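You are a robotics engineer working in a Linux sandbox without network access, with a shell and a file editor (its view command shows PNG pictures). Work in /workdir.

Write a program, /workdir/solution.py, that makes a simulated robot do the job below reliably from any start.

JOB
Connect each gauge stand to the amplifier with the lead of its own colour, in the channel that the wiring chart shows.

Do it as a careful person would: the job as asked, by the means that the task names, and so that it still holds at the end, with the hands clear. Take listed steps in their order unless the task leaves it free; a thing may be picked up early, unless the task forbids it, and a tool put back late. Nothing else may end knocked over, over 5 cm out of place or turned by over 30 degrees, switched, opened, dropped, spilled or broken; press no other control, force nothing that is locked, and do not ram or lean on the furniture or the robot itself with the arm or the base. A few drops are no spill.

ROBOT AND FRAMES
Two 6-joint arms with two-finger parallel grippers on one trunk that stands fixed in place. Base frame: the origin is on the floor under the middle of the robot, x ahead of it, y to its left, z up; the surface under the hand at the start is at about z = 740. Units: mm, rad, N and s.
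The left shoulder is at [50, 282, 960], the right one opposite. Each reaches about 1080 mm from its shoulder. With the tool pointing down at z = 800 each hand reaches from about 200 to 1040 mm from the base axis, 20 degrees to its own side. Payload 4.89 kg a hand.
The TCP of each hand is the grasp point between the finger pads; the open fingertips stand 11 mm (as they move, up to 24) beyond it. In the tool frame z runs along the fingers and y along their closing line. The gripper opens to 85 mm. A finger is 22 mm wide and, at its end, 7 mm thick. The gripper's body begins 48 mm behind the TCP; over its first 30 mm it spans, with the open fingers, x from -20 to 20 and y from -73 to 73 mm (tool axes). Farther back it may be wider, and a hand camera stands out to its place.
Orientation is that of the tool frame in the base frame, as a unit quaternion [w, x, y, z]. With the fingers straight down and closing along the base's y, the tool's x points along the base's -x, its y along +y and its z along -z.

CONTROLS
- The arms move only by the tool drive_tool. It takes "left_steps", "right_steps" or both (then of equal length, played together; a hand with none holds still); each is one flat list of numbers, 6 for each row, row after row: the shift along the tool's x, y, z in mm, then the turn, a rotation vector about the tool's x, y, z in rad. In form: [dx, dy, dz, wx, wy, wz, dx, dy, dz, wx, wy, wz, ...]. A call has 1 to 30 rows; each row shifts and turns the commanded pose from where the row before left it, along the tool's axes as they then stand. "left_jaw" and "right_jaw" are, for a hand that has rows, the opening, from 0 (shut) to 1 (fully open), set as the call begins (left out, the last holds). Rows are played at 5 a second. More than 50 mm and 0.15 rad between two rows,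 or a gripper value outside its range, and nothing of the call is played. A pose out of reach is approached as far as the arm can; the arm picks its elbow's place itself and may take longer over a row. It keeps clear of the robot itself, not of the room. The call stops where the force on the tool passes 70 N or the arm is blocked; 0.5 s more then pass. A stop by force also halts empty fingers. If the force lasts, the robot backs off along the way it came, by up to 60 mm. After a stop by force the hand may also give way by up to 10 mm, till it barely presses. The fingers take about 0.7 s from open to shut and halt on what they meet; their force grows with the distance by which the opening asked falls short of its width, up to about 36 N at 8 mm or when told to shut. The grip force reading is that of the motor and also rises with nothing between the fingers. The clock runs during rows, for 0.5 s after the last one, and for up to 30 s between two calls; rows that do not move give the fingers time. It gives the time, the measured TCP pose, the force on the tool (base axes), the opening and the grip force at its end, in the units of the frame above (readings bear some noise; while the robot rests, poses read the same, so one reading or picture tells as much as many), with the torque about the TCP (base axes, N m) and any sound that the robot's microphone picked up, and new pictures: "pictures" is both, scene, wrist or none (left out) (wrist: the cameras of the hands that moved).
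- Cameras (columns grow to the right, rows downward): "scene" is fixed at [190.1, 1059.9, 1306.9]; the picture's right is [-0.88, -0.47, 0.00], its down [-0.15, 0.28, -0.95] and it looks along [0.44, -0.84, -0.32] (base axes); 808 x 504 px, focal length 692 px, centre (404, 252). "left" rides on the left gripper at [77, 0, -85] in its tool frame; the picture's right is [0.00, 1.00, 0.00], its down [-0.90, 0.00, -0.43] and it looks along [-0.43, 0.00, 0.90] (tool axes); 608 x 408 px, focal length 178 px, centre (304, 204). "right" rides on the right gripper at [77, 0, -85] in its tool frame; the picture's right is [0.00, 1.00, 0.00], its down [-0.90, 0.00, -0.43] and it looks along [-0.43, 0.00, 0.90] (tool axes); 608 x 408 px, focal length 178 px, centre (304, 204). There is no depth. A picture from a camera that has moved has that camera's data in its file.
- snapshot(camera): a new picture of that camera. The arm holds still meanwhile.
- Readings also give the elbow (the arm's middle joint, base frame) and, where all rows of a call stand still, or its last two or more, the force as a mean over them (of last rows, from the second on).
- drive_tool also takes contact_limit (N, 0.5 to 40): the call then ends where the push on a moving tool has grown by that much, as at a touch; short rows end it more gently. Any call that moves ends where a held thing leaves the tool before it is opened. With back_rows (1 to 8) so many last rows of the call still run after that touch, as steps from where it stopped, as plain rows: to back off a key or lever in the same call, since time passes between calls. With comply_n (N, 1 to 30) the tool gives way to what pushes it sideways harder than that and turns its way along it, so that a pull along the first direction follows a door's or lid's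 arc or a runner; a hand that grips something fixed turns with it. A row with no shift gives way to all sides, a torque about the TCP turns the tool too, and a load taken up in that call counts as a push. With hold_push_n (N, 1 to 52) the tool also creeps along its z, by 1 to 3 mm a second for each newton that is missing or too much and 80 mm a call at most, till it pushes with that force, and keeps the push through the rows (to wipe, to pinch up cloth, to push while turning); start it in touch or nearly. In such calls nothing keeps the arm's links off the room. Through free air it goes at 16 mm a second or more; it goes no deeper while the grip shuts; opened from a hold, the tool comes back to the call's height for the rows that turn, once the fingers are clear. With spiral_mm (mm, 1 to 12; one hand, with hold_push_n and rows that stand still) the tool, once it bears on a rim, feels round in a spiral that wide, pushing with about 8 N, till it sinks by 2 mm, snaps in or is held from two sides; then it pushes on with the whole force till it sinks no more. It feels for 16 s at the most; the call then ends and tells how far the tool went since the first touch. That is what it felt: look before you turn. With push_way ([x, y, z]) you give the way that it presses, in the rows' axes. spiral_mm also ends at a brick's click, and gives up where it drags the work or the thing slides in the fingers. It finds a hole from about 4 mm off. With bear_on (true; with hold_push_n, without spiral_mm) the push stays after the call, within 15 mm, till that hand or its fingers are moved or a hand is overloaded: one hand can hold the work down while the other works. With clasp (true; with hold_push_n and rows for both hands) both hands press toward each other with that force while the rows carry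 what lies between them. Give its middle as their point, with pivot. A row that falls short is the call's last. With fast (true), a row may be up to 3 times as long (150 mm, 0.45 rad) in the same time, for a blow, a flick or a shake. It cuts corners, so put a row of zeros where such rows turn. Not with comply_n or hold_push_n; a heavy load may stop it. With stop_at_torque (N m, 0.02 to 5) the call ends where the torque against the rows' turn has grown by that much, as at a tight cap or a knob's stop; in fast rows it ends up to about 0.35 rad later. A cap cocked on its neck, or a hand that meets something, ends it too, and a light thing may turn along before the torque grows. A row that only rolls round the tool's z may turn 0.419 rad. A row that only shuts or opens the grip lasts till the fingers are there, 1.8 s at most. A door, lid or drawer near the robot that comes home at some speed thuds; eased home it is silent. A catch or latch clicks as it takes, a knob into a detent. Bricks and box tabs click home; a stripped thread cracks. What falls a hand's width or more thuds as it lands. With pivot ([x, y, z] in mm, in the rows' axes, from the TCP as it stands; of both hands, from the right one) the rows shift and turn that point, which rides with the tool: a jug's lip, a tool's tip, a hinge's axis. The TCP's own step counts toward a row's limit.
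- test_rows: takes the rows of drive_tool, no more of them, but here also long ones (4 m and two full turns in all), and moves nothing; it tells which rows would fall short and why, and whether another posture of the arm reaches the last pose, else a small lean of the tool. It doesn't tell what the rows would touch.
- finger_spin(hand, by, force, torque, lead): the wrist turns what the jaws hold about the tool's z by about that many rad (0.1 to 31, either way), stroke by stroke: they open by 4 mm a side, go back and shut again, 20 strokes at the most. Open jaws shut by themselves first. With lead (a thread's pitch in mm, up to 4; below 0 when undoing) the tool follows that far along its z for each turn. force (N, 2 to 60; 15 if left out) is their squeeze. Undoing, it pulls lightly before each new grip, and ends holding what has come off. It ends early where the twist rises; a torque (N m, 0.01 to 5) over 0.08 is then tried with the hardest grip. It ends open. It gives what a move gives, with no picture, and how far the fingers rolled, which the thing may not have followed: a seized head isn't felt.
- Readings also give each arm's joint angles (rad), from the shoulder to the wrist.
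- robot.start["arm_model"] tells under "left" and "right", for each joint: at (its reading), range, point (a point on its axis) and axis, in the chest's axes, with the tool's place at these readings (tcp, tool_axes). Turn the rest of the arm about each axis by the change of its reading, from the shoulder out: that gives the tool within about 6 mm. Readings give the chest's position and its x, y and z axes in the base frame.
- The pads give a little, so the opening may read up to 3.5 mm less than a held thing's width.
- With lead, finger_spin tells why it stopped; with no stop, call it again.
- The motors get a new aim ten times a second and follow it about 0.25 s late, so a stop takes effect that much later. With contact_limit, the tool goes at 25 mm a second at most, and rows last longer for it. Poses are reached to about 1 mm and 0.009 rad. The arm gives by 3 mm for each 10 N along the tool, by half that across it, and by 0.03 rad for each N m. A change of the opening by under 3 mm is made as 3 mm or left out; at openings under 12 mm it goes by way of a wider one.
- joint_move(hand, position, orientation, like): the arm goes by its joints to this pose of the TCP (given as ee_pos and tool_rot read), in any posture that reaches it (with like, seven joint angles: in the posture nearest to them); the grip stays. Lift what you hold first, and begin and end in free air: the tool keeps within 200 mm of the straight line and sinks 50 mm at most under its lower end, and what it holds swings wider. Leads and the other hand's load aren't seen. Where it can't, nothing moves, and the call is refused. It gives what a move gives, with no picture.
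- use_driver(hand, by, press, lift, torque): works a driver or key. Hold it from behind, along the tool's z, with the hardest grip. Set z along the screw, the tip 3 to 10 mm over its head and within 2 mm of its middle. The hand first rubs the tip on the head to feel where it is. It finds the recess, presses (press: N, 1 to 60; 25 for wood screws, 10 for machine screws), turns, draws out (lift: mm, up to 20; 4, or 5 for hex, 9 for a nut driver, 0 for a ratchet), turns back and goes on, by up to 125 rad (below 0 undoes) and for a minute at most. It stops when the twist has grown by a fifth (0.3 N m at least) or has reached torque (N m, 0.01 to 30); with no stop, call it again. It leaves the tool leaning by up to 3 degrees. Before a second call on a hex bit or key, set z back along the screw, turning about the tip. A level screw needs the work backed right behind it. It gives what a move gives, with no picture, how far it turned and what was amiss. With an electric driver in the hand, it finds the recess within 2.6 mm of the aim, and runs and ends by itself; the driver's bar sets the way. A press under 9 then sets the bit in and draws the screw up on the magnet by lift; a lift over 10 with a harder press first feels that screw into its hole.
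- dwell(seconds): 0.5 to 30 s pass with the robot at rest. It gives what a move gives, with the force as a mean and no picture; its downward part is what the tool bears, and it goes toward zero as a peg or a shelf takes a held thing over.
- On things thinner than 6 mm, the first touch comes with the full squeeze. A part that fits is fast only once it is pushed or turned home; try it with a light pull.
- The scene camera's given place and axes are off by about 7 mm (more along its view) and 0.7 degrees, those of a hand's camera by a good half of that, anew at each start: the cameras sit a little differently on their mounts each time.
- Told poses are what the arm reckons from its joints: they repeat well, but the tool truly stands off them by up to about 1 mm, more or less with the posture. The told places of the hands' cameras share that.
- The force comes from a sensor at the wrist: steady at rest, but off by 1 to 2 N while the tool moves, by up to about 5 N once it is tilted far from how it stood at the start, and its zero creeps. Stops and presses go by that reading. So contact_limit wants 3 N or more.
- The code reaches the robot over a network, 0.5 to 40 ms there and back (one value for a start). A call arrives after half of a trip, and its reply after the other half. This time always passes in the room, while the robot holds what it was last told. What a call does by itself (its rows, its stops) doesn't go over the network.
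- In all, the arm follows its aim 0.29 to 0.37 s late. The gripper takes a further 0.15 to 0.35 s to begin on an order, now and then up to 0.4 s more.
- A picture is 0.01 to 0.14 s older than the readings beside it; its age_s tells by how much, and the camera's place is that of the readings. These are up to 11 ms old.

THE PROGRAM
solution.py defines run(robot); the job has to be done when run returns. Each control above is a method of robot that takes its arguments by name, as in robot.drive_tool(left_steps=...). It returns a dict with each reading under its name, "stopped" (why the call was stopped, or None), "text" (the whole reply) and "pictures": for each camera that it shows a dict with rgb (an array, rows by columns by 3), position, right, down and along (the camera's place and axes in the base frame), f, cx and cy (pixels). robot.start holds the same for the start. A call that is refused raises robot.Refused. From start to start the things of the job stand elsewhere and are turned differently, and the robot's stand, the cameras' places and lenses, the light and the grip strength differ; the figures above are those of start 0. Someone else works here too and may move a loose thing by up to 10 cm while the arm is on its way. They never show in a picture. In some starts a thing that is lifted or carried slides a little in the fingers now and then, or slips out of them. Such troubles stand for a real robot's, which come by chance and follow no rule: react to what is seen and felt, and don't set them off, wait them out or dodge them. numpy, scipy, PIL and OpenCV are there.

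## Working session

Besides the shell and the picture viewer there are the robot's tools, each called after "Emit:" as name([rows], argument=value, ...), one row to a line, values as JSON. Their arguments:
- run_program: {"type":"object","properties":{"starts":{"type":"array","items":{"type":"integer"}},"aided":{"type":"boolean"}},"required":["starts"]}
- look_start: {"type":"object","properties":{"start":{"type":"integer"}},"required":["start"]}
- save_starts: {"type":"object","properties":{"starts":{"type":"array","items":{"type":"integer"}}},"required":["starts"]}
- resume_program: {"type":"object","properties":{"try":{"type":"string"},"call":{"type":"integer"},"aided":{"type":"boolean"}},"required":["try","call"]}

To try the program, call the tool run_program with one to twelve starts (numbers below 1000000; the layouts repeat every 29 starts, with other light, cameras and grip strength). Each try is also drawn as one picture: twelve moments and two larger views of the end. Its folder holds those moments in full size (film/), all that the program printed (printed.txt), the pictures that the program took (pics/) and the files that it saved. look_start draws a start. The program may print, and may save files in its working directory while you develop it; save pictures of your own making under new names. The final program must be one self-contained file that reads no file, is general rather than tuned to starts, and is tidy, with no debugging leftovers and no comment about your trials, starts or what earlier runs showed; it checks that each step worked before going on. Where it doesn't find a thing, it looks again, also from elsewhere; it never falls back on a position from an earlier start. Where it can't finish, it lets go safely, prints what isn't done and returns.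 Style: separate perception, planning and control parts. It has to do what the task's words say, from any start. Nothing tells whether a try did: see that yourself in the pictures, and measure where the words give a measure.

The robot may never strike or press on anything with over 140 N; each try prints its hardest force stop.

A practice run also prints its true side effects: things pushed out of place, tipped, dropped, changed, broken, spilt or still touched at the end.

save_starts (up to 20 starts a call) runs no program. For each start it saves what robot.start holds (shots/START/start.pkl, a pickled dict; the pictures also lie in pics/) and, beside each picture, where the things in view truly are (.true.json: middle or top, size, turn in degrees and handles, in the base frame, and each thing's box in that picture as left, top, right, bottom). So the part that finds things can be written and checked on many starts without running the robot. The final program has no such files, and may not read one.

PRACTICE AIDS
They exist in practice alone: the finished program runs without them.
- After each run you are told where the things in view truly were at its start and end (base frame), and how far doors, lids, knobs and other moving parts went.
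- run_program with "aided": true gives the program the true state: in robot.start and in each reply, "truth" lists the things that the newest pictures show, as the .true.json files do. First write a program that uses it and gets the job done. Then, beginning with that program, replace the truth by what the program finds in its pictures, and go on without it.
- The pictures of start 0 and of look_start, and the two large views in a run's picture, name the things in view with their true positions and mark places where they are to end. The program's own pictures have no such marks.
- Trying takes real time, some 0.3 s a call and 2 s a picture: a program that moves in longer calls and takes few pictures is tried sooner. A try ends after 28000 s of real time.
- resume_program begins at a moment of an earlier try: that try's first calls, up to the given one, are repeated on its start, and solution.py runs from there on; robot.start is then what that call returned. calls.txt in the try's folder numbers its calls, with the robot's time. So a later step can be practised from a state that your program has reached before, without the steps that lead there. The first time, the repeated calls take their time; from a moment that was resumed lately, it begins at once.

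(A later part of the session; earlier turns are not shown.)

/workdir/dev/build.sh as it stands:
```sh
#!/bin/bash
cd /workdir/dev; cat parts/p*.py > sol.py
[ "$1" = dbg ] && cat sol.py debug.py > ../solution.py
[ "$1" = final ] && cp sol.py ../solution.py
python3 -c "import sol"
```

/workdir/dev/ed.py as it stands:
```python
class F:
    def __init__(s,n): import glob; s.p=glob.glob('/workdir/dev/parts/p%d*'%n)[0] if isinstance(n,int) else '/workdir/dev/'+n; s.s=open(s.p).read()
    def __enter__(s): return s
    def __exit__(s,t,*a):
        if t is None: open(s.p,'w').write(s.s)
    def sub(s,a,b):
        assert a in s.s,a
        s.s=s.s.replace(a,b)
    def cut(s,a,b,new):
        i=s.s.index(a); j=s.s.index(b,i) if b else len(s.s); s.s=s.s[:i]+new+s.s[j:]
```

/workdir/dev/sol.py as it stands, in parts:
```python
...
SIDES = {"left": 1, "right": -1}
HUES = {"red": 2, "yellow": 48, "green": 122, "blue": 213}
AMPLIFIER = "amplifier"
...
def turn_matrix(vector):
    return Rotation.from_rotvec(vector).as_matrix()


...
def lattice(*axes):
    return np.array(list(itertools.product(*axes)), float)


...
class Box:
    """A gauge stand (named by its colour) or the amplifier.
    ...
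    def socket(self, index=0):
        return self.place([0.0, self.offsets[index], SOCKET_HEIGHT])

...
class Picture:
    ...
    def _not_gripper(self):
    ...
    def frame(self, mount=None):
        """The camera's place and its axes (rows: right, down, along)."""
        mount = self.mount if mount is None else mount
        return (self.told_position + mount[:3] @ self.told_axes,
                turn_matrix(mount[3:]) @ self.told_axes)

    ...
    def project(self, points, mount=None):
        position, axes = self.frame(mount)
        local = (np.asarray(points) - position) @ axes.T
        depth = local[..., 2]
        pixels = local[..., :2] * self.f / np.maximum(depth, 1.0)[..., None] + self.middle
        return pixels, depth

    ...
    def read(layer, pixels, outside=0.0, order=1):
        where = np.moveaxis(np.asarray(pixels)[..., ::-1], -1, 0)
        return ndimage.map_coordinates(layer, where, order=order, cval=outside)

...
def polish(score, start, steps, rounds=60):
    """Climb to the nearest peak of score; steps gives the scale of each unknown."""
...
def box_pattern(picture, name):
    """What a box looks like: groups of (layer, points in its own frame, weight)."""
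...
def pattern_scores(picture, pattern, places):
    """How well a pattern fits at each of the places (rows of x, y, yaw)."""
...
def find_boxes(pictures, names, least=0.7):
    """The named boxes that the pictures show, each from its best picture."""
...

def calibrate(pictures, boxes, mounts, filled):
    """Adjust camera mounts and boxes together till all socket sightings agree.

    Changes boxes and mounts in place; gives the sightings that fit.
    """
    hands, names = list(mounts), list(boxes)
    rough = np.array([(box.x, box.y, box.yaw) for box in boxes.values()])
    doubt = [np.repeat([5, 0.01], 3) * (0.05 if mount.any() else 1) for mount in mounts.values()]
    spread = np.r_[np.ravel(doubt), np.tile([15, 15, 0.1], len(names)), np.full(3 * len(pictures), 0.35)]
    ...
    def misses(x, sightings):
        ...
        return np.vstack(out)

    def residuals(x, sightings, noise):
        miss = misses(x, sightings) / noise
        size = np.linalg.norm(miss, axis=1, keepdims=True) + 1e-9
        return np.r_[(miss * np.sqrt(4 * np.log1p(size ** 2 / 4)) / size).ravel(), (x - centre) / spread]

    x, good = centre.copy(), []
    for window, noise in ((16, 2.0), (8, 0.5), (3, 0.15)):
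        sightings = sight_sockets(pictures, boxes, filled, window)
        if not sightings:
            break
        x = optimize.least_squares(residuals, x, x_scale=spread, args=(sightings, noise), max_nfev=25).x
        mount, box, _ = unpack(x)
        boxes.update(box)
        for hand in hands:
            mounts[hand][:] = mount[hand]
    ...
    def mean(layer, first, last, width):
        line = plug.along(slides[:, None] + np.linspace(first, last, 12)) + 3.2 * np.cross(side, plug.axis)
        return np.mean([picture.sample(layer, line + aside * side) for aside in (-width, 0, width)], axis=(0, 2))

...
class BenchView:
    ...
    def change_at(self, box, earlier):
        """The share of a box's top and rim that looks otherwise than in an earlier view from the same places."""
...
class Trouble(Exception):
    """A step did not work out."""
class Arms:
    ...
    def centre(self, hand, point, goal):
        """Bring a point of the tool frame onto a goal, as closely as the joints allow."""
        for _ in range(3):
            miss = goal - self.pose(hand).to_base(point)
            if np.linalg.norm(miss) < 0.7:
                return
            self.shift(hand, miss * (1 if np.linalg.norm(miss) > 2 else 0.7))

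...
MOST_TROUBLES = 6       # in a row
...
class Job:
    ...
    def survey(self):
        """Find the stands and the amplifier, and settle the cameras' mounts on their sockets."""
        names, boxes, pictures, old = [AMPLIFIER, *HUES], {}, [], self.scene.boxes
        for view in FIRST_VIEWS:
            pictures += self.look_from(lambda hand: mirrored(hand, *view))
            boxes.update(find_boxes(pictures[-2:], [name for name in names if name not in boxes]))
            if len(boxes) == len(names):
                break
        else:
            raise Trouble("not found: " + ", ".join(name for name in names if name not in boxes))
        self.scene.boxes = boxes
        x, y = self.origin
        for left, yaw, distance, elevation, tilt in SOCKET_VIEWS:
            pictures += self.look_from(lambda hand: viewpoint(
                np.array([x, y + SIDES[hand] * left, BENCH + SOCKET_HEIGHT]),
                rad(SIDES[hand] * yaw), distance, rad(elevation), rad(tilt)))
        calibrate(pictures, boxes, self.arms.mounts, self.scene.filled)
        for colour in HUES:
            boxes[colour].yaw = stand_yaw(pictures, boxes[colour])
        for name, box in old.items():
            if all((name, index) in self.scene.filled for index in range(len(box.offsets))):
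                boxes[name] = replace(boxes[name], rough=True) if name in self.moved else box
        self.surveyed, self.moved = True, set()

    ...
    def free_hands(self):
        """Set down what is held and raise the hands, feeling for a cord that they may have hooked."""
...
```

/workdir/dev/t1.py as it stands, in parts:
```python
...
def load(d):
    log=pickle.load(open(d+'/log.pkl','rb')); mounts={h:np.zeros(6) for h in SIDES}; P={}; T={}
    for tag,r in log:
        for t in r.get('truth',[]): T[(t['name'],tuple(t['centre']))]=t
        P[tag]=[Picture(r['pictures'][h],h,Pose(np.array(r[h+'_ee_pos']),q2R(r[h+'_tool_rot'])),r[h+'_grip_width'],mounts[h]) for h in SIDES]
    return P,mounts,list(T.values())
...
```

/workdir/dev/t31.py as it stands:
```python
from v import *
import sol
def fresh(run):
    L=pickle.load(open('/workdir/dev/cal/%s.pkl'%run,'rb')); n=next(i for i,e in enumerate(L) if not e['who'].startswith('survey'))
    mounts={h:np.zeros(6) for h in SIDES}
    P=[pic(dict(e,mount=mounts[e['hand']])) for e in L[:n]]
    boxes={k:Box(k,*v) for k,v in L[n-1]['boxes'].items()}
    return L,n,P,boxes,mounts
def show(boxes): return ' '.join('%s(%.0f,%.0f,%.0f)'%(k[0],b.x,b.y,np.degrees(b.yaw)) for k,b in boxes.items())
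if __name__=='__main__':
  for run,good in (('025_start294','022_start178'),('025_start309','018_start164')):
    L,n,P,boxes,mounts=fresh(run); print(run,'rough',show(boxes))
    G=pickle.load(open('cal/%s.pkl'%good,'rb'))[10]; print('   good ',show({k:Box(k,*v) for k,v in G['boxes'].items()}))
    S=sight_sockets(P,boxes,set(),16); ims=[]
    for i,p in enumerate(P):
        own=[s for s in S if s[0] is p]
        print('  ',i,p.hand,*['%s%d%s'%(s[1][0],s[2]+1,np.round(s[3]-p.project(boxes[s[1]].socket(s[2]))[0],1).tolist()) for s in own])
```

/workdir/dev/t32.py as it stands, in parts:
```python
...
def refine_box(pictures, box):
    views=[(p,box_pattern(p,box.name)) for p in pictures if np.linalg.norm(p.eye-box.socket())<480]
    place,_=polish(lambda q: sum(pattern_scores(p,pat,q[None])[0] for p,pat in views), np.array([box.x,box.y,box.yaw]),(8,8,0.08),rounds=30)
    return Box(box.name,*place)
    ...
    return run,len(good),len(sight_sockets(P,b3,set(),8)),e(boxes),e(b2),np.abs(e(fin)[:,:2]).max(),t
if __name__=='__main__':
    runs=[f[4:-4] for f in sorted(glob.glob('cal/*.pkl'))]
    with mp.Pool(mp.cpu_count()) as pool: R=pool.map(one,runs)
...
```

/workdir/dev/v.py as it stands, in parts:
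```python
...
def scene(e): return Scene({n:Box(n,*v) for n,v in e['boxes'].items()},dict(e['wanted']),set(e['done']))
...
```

View /workdir/dev/m0.png

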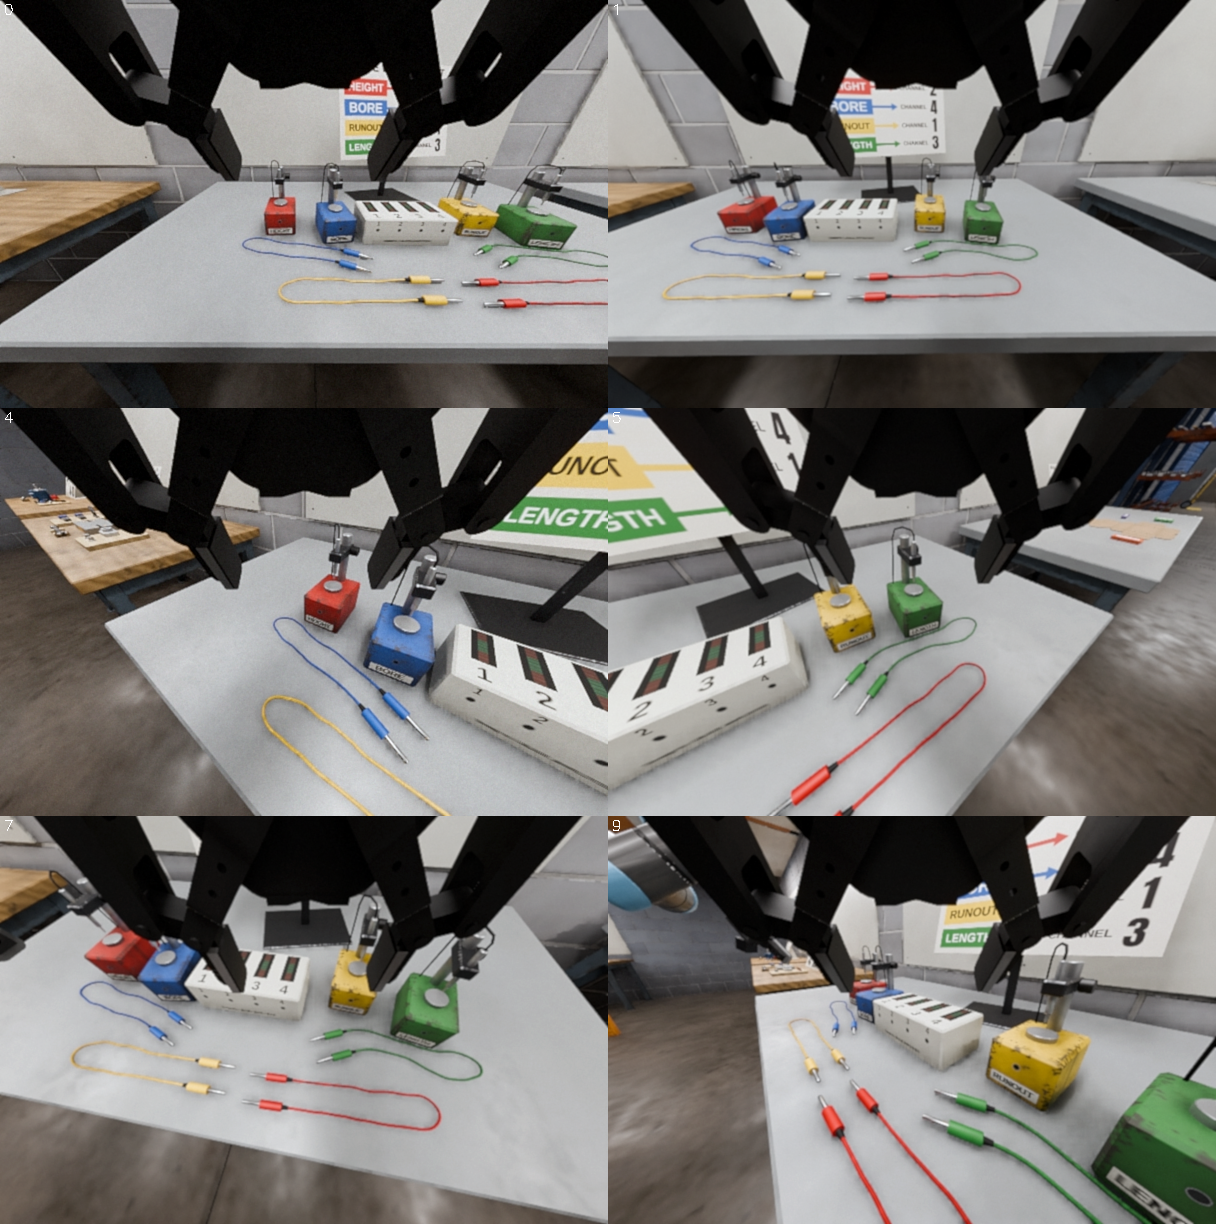

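```bash
cd /workdir/dev; cat > t34.py <<'E'
from t32 import *
import inspect
src=inspect.getsource(sol.calibrate).replace('def calibrate(pictures, boxes, mounts, filled)','def cal2(pictures, boxes, mounts, filled, stages)').replace('in ((16, 2.0), (8, 0.5), (3, 0.15))','in stages')
exec(src)
ST={'w12':((12,2.),(8,.5),(3,.15)),'w16':((16,2.),(8,.5),(3,.15)),'w23':((23,3.),(12,1.5),(8,.5),(3,.15))}
def trial(a):
    run,seed,scale=a; rng=np.random.default_rng(seed)
    L,n,P,boxes,mounts=fresh(run); true={k:refine_box(P,b) for k,b in boxes.items()}; calibrate(P,true,mounts,set())
    m={h:scale*rng.normal(size=6)*np.r_[2.8,2.5,5,np.radians([.22,.28,.3])] for h in SIDES}
    for p in P:
        pos,ax=p.frame(); p.told_axes=turn_matrix(-m[p.hand][3:])@ax; p.told_position=pos-m[p.hand][:3]@p.told_axes
    def zero():
        for h in SIDES: mounts[h][:]=0
    zero()
    for p in P: p.clear=p._not_gripper()
    rough=find_boxes(P[:2],list(true)); out={}
    if len(rough)<5: return run,seed,None
    ref={k:refine_box(P,b) for k,b in rough.items()}
    for nm,B0,st in (('r16',rough,'w16'),('f12',ref,'w12'),('f16',ref,'w16'),('f23',ref,'w23')):
        zero(); B=dict(B0); good=cal2(P,B,mounts,set(),ST[st])
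        err=max(np.hypot(B[k].x-true[k].x,B[k].y-true[k].y) for k in B)
        chi=sum(((v/np.r_[3,3,5,np.radians([.3,.3,.3])])**2).sum() for v in mounts.values())
        out[nm]=(round(float(err),1),len(good),round(float(chi)))
    return run,seed,out
if __name__=='__main__':
    runs=[f[4:-4] for f in sorted(glob.glob('cal/*.pkl'))]
    with mp.Pool(2) as pool: R=pool.map(trial,[(r,i,1.8) for i,r in enumerate(runs)],1)
    pickle.dump(R,open('t34.pkl','wb'))
    print('not found',sum(r[2] is None for r in R)); R=[r for r in R if r[2]]
    for k in R[0][2]: print(k,sum(r[2][k][0]>2.5 for r in R),'of',len(R))
    for r in R:
        if any(v[0]>2.5 for k,v in r[2].items() if k!='r16'): print(r)
E
OMP_NUM_THREADS=1 OPENBLAS_NUM_THREADS=1 timeout 575 python3 t34.py
```

```text
not found 0
r16 7 of 69
f12 4 of 69
f16 4 of 69
f23 4 of 69
('015_start18', 6, {'r16': (28.2, 30, 85), 'f12': (12.5, 30, 86), 'f16': (28.2, 30, 85), 'f23': (28.2, 30, 85)})
('015_start9', 9, {'r16': (29.8, 29, 99), 'f12': (0.1, 47, 36), 'f16': (24.6, 30, 112), 'f23': (29.8, 29, 99)})
('017_start125', 14, {'r16': (1.4, 19, 49), 'f12': (49.8, 32, 57), 'f16': (49.7, 32, 57), 'f23': (49.8, 33, 57)})
('017_start130', 18, {'r16': (21.6, 31, 62), 'f12': (15.0, 32, 97), 'f16': (0.8, 44, 48), 'f23': (0.7, 44, 48)})
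('018_start145', 26, {'r16': (50.2, 34, 52), 'f12': (50.4, 30, 52), 'f16': (50.5, 25, 72), 'f23': (50.5, 26, 74)})
```

```bash
cd /workdir/dev; cat > t35.py <<'E'
from t32 import *
def make(run,seed,scale):
    rng=np.random.default_rng(seed)
    L,n,P,boxes,mounts=fresh(run); true={k:refine_box(P,b) for k,b in boxes.items()}; calibrate(P,true,mounts,set())
    m={h:scale*rng.normal(size=6)*np.r_[2.8,2.5,5,np.radians([.22,.28,.3])] for h in SIDES}
    for p in P:
        pos,ax=p.frame(); p.told_axes=turn_matrix(-m[p.hand][3:])@ax; p.told_position=pos-m[p.hand][:3]@p.told_axes
    for h in SIDES: mounts[h][:]=0
    for p in P: p.clear=p._not_gripper()
    return P,true,mounts,m
def diff(B,true): return ' '.join('%s(%.0f,%.0f,%.0f)'%(k[0],b.x-true[k].x,b.y-true[k].y,np.degrees(b.yaw-true[k].yaw)) for k,b in B.items())
def ms(m): return ' '.join(str(np.r_[v[:3],np.degrees(v[3:])].round(1).tolist()) for v in m.values())
if __name__=='__main__':
  for run,seed in (('015_start18',6),('015_start9',9),('017_start125',14),('017_start130',18),('018_start145',26)):
    P,true,mounts,m=make(run,seed,1.8); rough=find_boxes(P[:2],list(true)); ref={k:refine_box(P,b) for k,b in rough.items()}
    print(run,ms(m)); print('  rough',diff(rough,true)); print('  ref  ',diff(ref,true)); calibrate(P,ref,mounts,set()); print('  cal  ',diff(ref,true),ms(mounts))
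E
python3 t35.py
```

```text
015_start18 [5.3, 8.0, -23.0, -0.1, 0.5, 0.7] [3.3, 6.7, 2.6, 0.2, 0.1, -0.6]
  rough a(-21,-10,1) r(-5,-5,-4) y(-13,-2,2) g(-10,-1,1) b(-4,3,-1)
  ref   a(-16,-13,1) r(-6,-12,-1) y(-12,-2,-0) g(-10,0,1) b(-8,-6,1)
  cal   a(0,0,-0) r(11,-7,-1) y(0,-0,-0) g(0,-0,1) b(-14,25,1) [11.1, 6.8, 4.2, -0.4, -2.2, -0.0] [3.5, 6.9, 2.6, 0.2, 0.1, -0.6]
015_start9 [-4.0, 1.1, -14.9, 0.3, 0.6, -0.2] [2.2, 1.1, -3.5, -0.3, -1.0, 0.8]
  rough a(-6,17,-2) r(1,1,-4) y(6,-8,-2) g(3,-6,-1) b(2,7,1)
  ref   a(-4,14,0) r(1,1,-3) y(3,-8,0) g(1,-4,-0) b(3,9,0)
  cal   a(-0,1,0) r(-0,0,-3) y(-16,-18,0) g(-23,1,-0) b(-0,0,0) [-3.8, 0.8, -14.7, 0.3, 0.6, -0.2] [-2.1, -15.4, 7.3, 0.1, 1.9, -1.6]
017_start125 [3.5, -4.4, -14.2, -1.2, -0.2, 0.7] [0.2, 2.3, 9.2, -0.3, 1.3, -0.5]
  rough a(27,-7,-2) r(30,-1,2) y(-4,8,-1) g(-1,8,-0) b(27,-2,-3)
  ref   a(7,-41,4) r(30,-1,1) y(-1,9,-3) g(-0,6,-1) b(26,-6,0)
  cal   a(1,-50,0) r(-0,-0,1) y(-0,0,-3) g(0,0,-1) b(-0,-0,0) [3.3, -4.6, -14.0, -1.1, -0.2, 0.7] [0.1, 2.2, 9.2, -0.3, 1.3, -0.5]
017_start130 [-2.2, -5.1, 6.1, -0.4, 1.0, 0.5] [-1.8, 2.6, 14.5, 1.1, -0.5, 0.6]
  rough a(-17,-3,0) r(14,14,2) y(-20,-0,-2) g(-22,2,0) b(9,8,2)
  ref   a(-14,-0,-1) r(17,12,1) y(-20,-1,-1) g(-20,3,-2) b(10,5,1)
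  cal   a(0,-0,-0) r(1,0,1) y(0,-0,-1) g(-0,-0,-2) b(0,0,1) [-2.4, -5.0, 5.5, -0.4, 0.9, 0.5] [-1.8, 2.7, 14.4, 1.1, -0.4, 0.6]
018_start145 [-9.7, -13.6, 10.4, 0.6, 0.7, -0.2] [-0.4, -1.3, 12.3, 0.3, 0.0, 0.4]
  rough a(27,53,3) r(10,24,2) y(15,-2,4) g(-3,-1,-1) b(8,16,1)
  ref   a(26,49,5) r(13,18,5) y(19,-2,-1) g(0,-2,1) b(6,12,2)
  cal   a(11,49,0) r(0,0,5) y(19,-2,-1) g(-6,-5,1) b(0,0,2) [-9.6, -13.4, 10.4, 0.6, 0.6, -0.2] [8.9, 3.9, -8.2, 0.2, -1.2, -0.2]
```

```bash
cd /workdir/dev; cat > e12.py <<'E'
from ed import F
with F(2) as f:
    f.sub('''def find_socket(picture''','''def refit_box(pictures, box):
    """The box that fits all these pictures best near its supposed place: (box, score)."""
    patterns = [(picture, box_pattern(picture, box.name)) for picture in pictures]

    def score(place):
        return np.mean([pattern_scores(picture, pattern, place[None])[0] for picture, pattern in patterns])

    # The amplifier looks much the same when it is shifted by one channel.
    shifts = (-CHANNEL_STEP, 0, CHANNEL_STEP) if box.name == AMPLIFIER else (0,)
    fits = [polish(score, np.r_[box.place([0, left, 0])[:2], box.yaw], (8, 8, 0.08), rounds=30) for left in shifts]
    place, best = max(fits, key=lambda fit: fit[1])
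    return Box(box.name, *place), best


def near(pictures, box):
    return [picture for picture in pictures if np.linalg.norm(picture.eye - box.socket()) < 480]


def find_socket(picture''')
    f.sub('''def sight_sockets(''','''def sight_boxes(pictures, boxes):
    """Where each box's look as a whole puts its sockets: (picture, box name, index, pixel)."""
    sightings = []
    for box in boxes.values():
        for picture in near(pictures, box):
            fit, score = refit_box([picture], box)
            if score > 0.75:
                sightings += [(picture, box.name, index, picture.project(fit.socket(index))[0])
                              for index in range(len(box.offsets))]
    return sightings


def sight_sockets(''')
    f.cut('def calibrate(','    hands, names = list(mounts)','''def calibrate(pictures, boxes, mounts, filled):
    """Adjust camera mounts and boxes together till all sightings agree: first of whole boxes, then of sockets.

    Changes boxes and mounts in place; gives the sightings that fit.
    """
''')
    f.cut('    x, good = centre.copy(), []','def stand_yaw','''    def adjust(x, sightings, noise):
        if sightings:
            x = optimize.least_squares(residuals, x, x_scale=spread, args=(sightings, noise), max_nfev=25).x
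        mount, box, _ = unpack(x)
        boxes.update(box)
        for hand in hands:
            mounts[hand][:] = mount[hand]
        return x

    x = adjust(centre.copy(), sight_boxes(pictures, boxes), 2.0)
    refitted = [refit_box(near(pictures, box) or pictures, box)[0] for box in boxes.values()]
    x[placing] = centre[placing] = np.ravel([(box.x, box.y, box.yaw) for box in refitted])
    x = adjust(x, [], 0)
    for window, noise in ((12, 1.5), (7, 0.5), (3, 0.15)):
        sightings = sight_sockets(pictures, boxes, filled, window)
        x = adjust(x, sightings, noise)
    return [s for s, miss in zip(sightings, misses(x, sightings)) if np.linalg.norm(miss) < 0.7] if sightings else []


''')
    f.sub('''    def unpack(x):
        placed = x[12:12 + rough.size].reshape(-1, 3)
''','''    placing = slice(12, 12 + rough.size)

    def unpack(x):
        placed = x[placing].reshape(-1, 3)
''')
    f.sub('x[12 + rough.size:].reshape','x[placing.stop:].reshape')
    f.sub('''np.zeros(3 * len(pictures))]

    placing''','''np.zeros(3 * len(pictures))]
    placing''')
with F(0) as f:
    f.sub('CHANNEL_OFFSETS = (75.0','CHANNEL_STEP = 50.0\nCHANNEL_OFFSETS = (75.0')
E
python3 e12.py; ./build.sh
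cat > t36.py <<'E'
from t35 import *
import sys
def trial(a):
    run,seed,scale=a; rng=np.random.default_rng(seed)
    L,n,P,boxes,mounts=fresh(run); c=pickle.load(open('caltrue.pkl','rb'))[run]; true={k:Box(k,*v) for k,v in c[0].items()}
    m={h:scale*rng.normal(size=6)*np.r_[2.8,2.5,5,np.radians([.22,.28,.3])] for h in SIDES}
    for p in P:
        pos,ax=p.frame(c[1][p.hand]); p.told_axes=turn_matrix(-m[p.hand][3:])@ax; p.told_position=pos-m[p.hand][:3]@p.told_axes
        p.clear=p._not_gripper()
    B=find_boxes(P[:2],list(true))
    if len(B)<5: return run,seed,-1,0,0,''
    r=diff(B,true); t=time.time(); good=calibrate(P,B,mounts,set())
    err=max(np.hypot(B[k].x-true[k].x,B[k].y-true[k].y) for k in B)
    return run,seed,round(float(err),1),len(good),round(time.time()-t,1),'\n   rough %s\n   cal %s\n   %s\n   %s'%(r,diff(B,true),ms(m),ms(mounts))
def base(run):
    L,n,P,B,mounts=fresh(run); good=calibrate(P,B,mounts,set())
    return run,({k:(b.x,b.y,b.yaw) for k,b in B.items()},mounts,len(good),max(np.hypot(B[k].x-v[0],B[k].y-v[1]) for k,v in L[n]['boxes'].items()))
if __name__=='__main__':
    runs=[f[4:-4] for f in sorted(glob.glob('cal/*.pkl'))]
    with mp.Pool(2) as pool:
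        if sys.argv[1]=='base':
            R=dict(pool.map(base,runs,1)); pickle.dump(R,open('caltrue.pkl','wb'))
            print(sorted((round(float(v[3]),1),k) for k,v in R.items())[-5:],sorted((v[2],k) for k,v in R.items())[:4])
        else:
            R=pool.map(trial,[(r,i+int(sys.argv[2]),float(sys.argv[1])) for i,r in enumerate(runs)],1)
            print('notfound',sum(r[2]<0 for r in R),'bad',sum(r[2]>2.5 for r in R),'time',max(r[4] for r in R),'least good',sorted(r[3] for r in R if 0<=r[2]<=2.5)[:4])
            for r in R:
                if r[2]>2.5: print(*r)
E
export OMP_NUM_THREADS=1 OPENBLAS_NUM_THREADS=1; timeout 570 sh -c 'python3 t36.py base; python3 t36.py 1.8 0'
```

```text
[(0.1, '018_start149'), (0.1, '022_start197'), (0.1, '025_start308'), (22.1, '025_start294'), (31.3, '025_start309')] [(31, '025_start294'), (37, '018_start149'), (37, '022_start195'), (37, '024_start290')]
notfound 0 bad 1 time 3.1 least good [29, 36, 37, 37]
018_start145 26 27.1 29 3.0 
   rough a(27,53,3) r(10,24,1) y(15,-2,2) g(-3,-1,-0) b(8,16,2)
   cal a(0,0,-0) r(0,0,-0) y(-6,27,1) g(-3,21,2) b(0,0,1)
   [-9.7, -13.6, 10.4, 0.6, 0.7, -0.2] [-0.4, -1.3, 12.3, 0.3, 0.0, 0.4]
   [-9.6, -13.4, 10.3, 0.6, 0.6, -0.2] [7.2, 2.9, -4.7, -0.5, -2.8, 0.5]
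```

```bash
cd /workdir/dev; cat > e13.py <<'E'
from ed import F
with F(2) as f:
    f.cut('def sight_boxes(','def sight_sockets(','''def sight_stands(pictures, boxes):
    """Where each stand's look as a whole puts its socket: (picture, box name, index, pixel)."""
    sightings = []
    for colour in HUES:
        for picture in near(pictures, boxes[colour]):
            fit, score = refit_box([picture], boxes[colour])
            if score > 0.7:
                sightings.append((picture, colour, 0, picture.project(fit.socket())[0]))
    return sightings


''')
    f.sub('sight_boxes(pictures','sight_stands(pictures')
    f.sub('first of whole boxes','first of whole stands')
E
python3 e13.py; ./build.sh; export OMP_NUM_THREADS=1 OPENBLAS_NUM_THREADS=1; timeout 575 sh -c 'python3 t36.py 1.8 0; python3 t36.py 2.2 100'
```

```text
notfound 0 bad 1 time 2.5 least good [29, 36, 37, 37]
017_start125 14 49.7 33 2.1 
   rough a(27,-8,-1) r(30,-1,1) y(-4,8,1) g(-1,8,0) b(27,-2,-2)
   cal a(1,-50,0) r(-0,-0,-1) y(-0,0,2) g(0,0,1) b(-0,-0,0)
   [3.5, -4.4, -14.2, -1.2, -0.2, 0.7] [0.2, 2.3, 9.2, -0.3, 1.3, -0.5]
   [3.3, -4.6, -14.0, -1.1, -0.2, 0.7] [0.1, 2.2, 9.2, -0.3, 1.3, -0.4]
notfound 0 bad 2 time 2.4 least good [23, 36, 36, 37]
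022_start197 140 29.8 40 2.3 
   rough a(-36,12,-1) r(-18,-17,-9) y(-24,22,4) g(41,10,3) b(-44,-17,8)
   cal a(-0,0,0) r(-0,-0,-3) y(-0,0,0) g(-0,0,-1) b(-30,1,5)
   [-7.2, 9.9, -13.0, 1.2, -1.0, 0.3] [-5.3, -7.6, -9.3, -1.3, 0.7, 0.3]
   [-7.1, 9.8, -12.7, 1.2, -1.0, 0.3] [-5.3, -7.8, -9.0, -1.3, 0.7, 0.3]
024_start295 148 29.5 26 2.2 
   rough a(1,-16,1) r(-10,5,0) y(36,13,2) g(33,5,-2) b(-5,-2,2)
   cal a(-0,-0,-0) r(0,0,-0) y(29,-3,-1) g(20,5,-2) b(-0,-0,1)
   [1.2, -4.5, 25.7, 0.3, 0.1, -0.8] [-11.3, -15.2, -11.5, -0.2, -0.6, 1.4]
   [1.2, -4.4, 25.4, 0.3, 0.1, -0.8] [0.8, -1.6, -0.7, -0.1, -0.1, 0.0]
```

```bash
cd /workdir/dev; cat > e14.py <<'E'
from ed import F
with F(2) as f:
    f.cut('def refit_box(','def near(','''def refit_box(pictures, box):
    """The box that fits all these pictures best near its supposed place: (box, score)."""
    patterns = [(picture, box_pattern(picture, box.name)) for picture in pictures]
    place, score = polish(lambda p: np.mean([pattern_scores(*view, p[None])[0] for view in patterns]),
                          np.array([box.x, box.y, box.yaw]), (8, 8, 0.08), rounds=30)
    return Box(box.name, *place), score


''')
    f.sub('''def calibrate(''','''def recounted(pictures, amplifier, filled):
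    """The amplifier, shifted by a channel if more sockets show that way: its looks hardly tell."""
    places = amplifier.place(lattice([0], (0, -CHANNEL_STEP, CHANNEL_STEP), [0]))
    return max((replace(amplifier, x=x, y=y) for x, y, _ in places),
               key=lambda box: len(sight_sockets(pictures, {AMPLIFIER: box}, filled, 3)))


def calibrate(''')
    f.cut('    """Adjust camera mounts and boxes together','def stand_yaw','''    """Adjust camera mounts and boxes together, in place, till the sightings agree; gives those that fit.

    Each picture may also have been taken a little off its told place.
    """
    hands, names = list(mounts), list(boxes)
    prior = np.ravel(list(mounts.values()))
    doubt = [np.repeat([5, 0.01], 3) * (0.05 if mount.any() else 1) for mount in mounts.values()]
    spread = np.r_[np.ravel(doubt), np.tile([15, 15, 0.1], len(names)), np.full(3 * len(pictures), 0.35)]

    def pack(mount_values):
        return np.r_[mount_values, np.ravel([(box.x, box.y, box.yaw) for box in boxes.values()]),
                     np.zeros(3 * len(pictures))]

    def unpack(x):
        mount, placed, play = np.split(x, [12, 12 + 3 * len(names)])
        return (dict(zip(hands, mount.reshape(2, 6))),
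                {name: Box(name, *place) for name, place in zip(names, placed.reshape(-1, 3))},
                play.reshape(-1, 3))

    def misses(x, sightings):
        mount, box, play = unpack(x)
        out = []
        for picture, slack in zip(pictures, play):
            own = [s for s in sightings if s[0] is picture]
            if own:
                points = np.array([box[name].socket(index) for _, name, index, _ in own]) + slack
                out.append(picture.project(points, mount[picture.hand])[0] - [s[3] for s in own])
        return np.vstack(out)

    def residuals(x, sightings, noise, centre):
        miss = misses(x, sightings) / noise
        size = np.linalg.norm(miss, axis=1, keepdims=True) + 1e-9
        return np.r_[(miss * np.sqrt(4 * np.log1p(size ** 2 / 4)) / size).ravel(), (x - centre) / spread]

    def adjust(sightings, noise):
        if not sightings:
            return []
        sightings.sort(key=lambda s: pictures.index(s[0]))
        x = optimize.least_squares(residuals, pack(np.ravel(list(mounts.values()))), x_scale=spread,
                                   args=(sightings, noise, pack(prior)), max_nfev=25).x
        mount, box, _ = unpack(x)
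        boxes.update(box)
        for hand in hands:
            mounts[hand][:] = mount[hand]
        return [s for s, miss in zip(sightings, misses(x, sightings)) if np.linalg.norm(miss) < 0.7]

    adjust(sight_stands(pictures, boxes), 2.0)
    boxes.update({name: refit_box(near(pictures, box) or pictures, box)[0] for name, box in boxes.items()})
    adjust(sight_sockets(pictures, boxes, filled, 12), 1.5)
    boxes[AMPLIFIER] = recounted(pictures, boxes[AMPLIFIER], filled)
    adjust(sight_sockets(pictures, boxes, filled, 7), 0.5)
    return adjust(sight_sockets(pictures, boxes, filled, 3), 0.15)


''')
E
python3 e14.py; ./build.sh; export OMP_NUM_THREADS=1 OPENBLAS_NUM_THREADS=1; cp caltrue.pkl caltrue0.pkl; timeout 575 sh -c 'python3 t36.py base; python3 t36.py 1.8 0'
```

```text
[(0.1, '022_start197'), (0.1, '024_start304'), (0.1, '025_start308'), (22.2, '025_start294'), (31.3, '025_start309')] [(31, '025_start294'), (36, '018_start149'), (37, '022_start195'), (37, '024_start290')]
notfound 0 bad 0 time 2.3 least good [29, 36, 37, 37]
```

```bash
cd /workdir/dev; cat > t37.py <<'E'
from t35 import *
import os
for d in sorted(glob.glob('/workdir/runs/01[78]_*')+glob.glob('/workdir/runs/022_*')):
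    if open(d+'/notes.txt').read().count('\ncalibrate')<2: continue
    L=pickle.load(open(d+'/log.pkl','rb')); S=[e['who'].startswith('survey') for e in L]
    for a in [i for i in range(1,len(L)) if S[i] and not S[i-1]][:3]:
        b=next((i for i in range(a,len(L)) if not S[i]),None)
        if b is None: continue
        mounts={e['hand']:e['mount'].copy() for e in L[a:a+2]}; m0={h:v.copy() for h,v in mounts.items()}
        P=[pic(dict(e,mount=mounts[e['hand']])) for e in L[a:b]]; B={k:Box(k,*v) for k,v in L[b-1]['boxes'].items()}
        good=calibrate(P,B,mounts,L[a]['done']); old={k:Box(k,*v) for k,v in L[b]['boxes'].items()}
        print(d[14:],a,len(L[a]['done']),len(good),diff(B,old),max(np.abs(mounts[h]-m0[h])[:3].max() for h in SIDES).round(2))
E
export OMP_NUM_THREADS=1 OPENBLAS_NUM_THREADS=1; timeout 575 sh -c 'python3 t37.py; python3 t36.py 2.0 200'
```

```text
017_start131 28 2 37 a(-0,0,0) r(-0,0,1) y(-0,0,-0) g(-17,21,-12) b(-0,0,1) 0.05
017_start131 69 7 6 a(5,-2,-1) r(-0,0,1) y(1,-0,-0) b(2,-1,1) g(2,1,1) 0.08
notfound 0 bad 0 time 2.4 least good [30, 36, 36, 37]Traceback (most recent call last):
  File "/workdir/dev/t37.py", line 5, in <module>
    L=pickle.load(open(d+'/log.pkl','rb')); S=[e['who'].startswith('survey') for e in L]
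                  ~~~~^^^^^^^^^^^^^^^^^^^
FileNotFoundError: [Errno 2] No such file or directory: '/workdir/runs/017_start142/log.pkl'
```

```bash
cd /workdir/dev; sed -i "s/    if open(d+'\/notes.txt').read().count('\\\\ncalibrate')<2: continue/    if not os.path.exists(d+'\/log.pkl') or open(d+'\/notes.txt').read().count('\\\\ncalibrate')<2: continue/; s/        good=calibrate(P,B,mounts,L\[a\]\['done'\]); old=/        R=dict(B); good=calibrate(P,B,mounts,L[a]['done']); old=/; s/diff(B,old),max/diff(B,old),'| rough',diff(R,old),max/" t37.py; OMP_NUM_THREADS=1 python3 t37.py
```

```text
017_start131 28 2 37 a(-0,0,0) r(-0,0,1) y(-0,0,-0) g(-17,21,-12) b(-0,0,1) | rough a(0,1,0) r(1,2,2) y(1,0,-1) g(-21,21,-11) b(2,-0,0) 0.05
017_start131 69 7 6 a(5,-2,-1) r(-0,0,1) y(1,-0,-0) b(2,-1,1) g(2,1,1) | rough a(2,-2,0) r(1,1,2) y(2,-0,-1) b(1,1,-3) g(3,1,-0) 0.08
018_start149 41 3 24 a(-0,0,-0) r(-0,-0,1) y(-0,0,1) g(2,-0,-0) b(0,3,-2) | rough a(1,-1,0) r(0,-1,-2) y(0,-2,4) g(1,-0,-0) b(0,0,-3) 0.14
018_start149 74 7 2 a(4,3,-4) r(-0,-0,0) y(1,-0,1) g(2,-0,-0) b(1,2,-1) | rough a(6,3,-2) r(1,1,-1) y(1,-0,2) g(1,1,-1) b(-0,6,-1) 0.05
018_start149 86 7 2 a(14,2,-4) r(-0,-0,1) y(1,0,0) g(2,0,-0) b(1,2,-1) | rough a(15,1,-4) r(1,-0,-0) y(1,1,1) g(1,0,-0) b(-0,5,-0) 0.05
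022_start197 48 6 11 a(-0,-0,-0) r(0,-0,-0) y(-22,4,-1) g(1,-1,1) b(1,-2,1) | rough a(-1,-1,0) r(1,-0,-1) y(-23,4,1) g(-1,-4,-0) b(1,-1,-3) 0.06
022_start197 60 6 11 a(0,0,0) r(0,-0,0) y(-34,7,0) g(1,-2,0) b(1,-2,0) | rough a(0,-0,-0) r(2,-0,-1) y(-34,7,-2) g(-2,-3,-1) b(1,-2,-2) 0.1
022_start197 72 6 11 a(-0,-0,-1) r(0,0,-1) y(-34,8,1) g(0,-2,0) b(2,-2,1) | rough a(0,-2,-0) r(1,0,-3) y(-34,8,-1) g(-0,-4,-0) b(1,-2,-2) 0.05
```

```bash
cd /workdir/dev; cat > e15.py <<'E'
from ed import F
with F(2) as f:
    f.sub('''    doubt = [np.repeat([5, 0.01], 3) * (0.05 if mount.any() else 1) for mount in mounts.values()]
    spread = np.r_[np.ravel(doubt), np.tile''','''    doubt = np.repeat([5, 0.01], 3) * (0.05 if len(filled) > 2 else 1)     # few sockets say little about a mount
    spread = np.r_[doubt, doubt, np.tile''')
with F(7) as f:
    f.sub('''                boxes[name] = replace(boxes[name], rough=True) if name in self.moved else box
        self.surveyed, self.moved = True, set()
''','''                moved = math.hypot(box.x - boxes[name].x, box.y - boxes[name].y) > 6
                boxes[name] = replace(boxes[name], rough=True) if moved else box
        self.surveyed = True
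''')
    f.sub('''        self.moved = set()      # the boxes that have been seen to move since the last survey
''','')
    f.sub('''            if earlier is not None:
                self.moved = {name for name, box in scene.boxes.items() if scene.bench.change_at(box, earlier) > 0.1}
            if self.moved:
                self.surveyed = False
                raise Trouble("moved: " + ", ".join(self.moved))
''','''            for box in scene.boxes.values():
                if earlier is not None and scene.bench.change_at(box, earlier) > 0.1:
                    self.surveyed = False
                    raise Trouble(f"the {box.name} box has moved")
''')
    f.sub('''                troubles += 1
                self.free_hands()
''','''                troubles += 1
                self.free_hands()
                if troubles == MOST_TROUBLES // 2:
                    self.surveyed = False
''')
    f.sub('MOST_TROUBLES = 6 ','MOST_TROUBLES = 8 ')
E
python3 e15.py; ./build.sh dbg; sed -n '/def survey/,/def read_wiring/p' sol.py | tail -16
```

```text
        self.scene.boxes = boxes
        x, y = self.origin
        for left, yaw, distance, elevation, tilt in SOCKET_VIEWS:
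            pictures += self.look_from(lambda hand: viewpoint(
                np.array([x, y + SIDES[hand] * left, BENCH + SOCKET_HEIGHT]),
                rad(SIDES[hand] * yaw), distance, rad(elevation), rad(tilt)))
        calibrate(pictures, boxes, self.arms.mounts, self.scene.filled)
        for colour in HUES:
            boxes[colour].yaw = stand_yaw(pictures, boxes[colour])
        for name, box in old.items():
            if all((name, index) in self.scene.filled for index in range(len(box.offsets))):
                moved = math.hypot(box.x - boxes[name].x, box.y - boxes[name].y) > 6
                boxes[name] = replace(boxes[name], rough=True) if moved else box
        self.surveyed = True

    def read_wiring(self):
```

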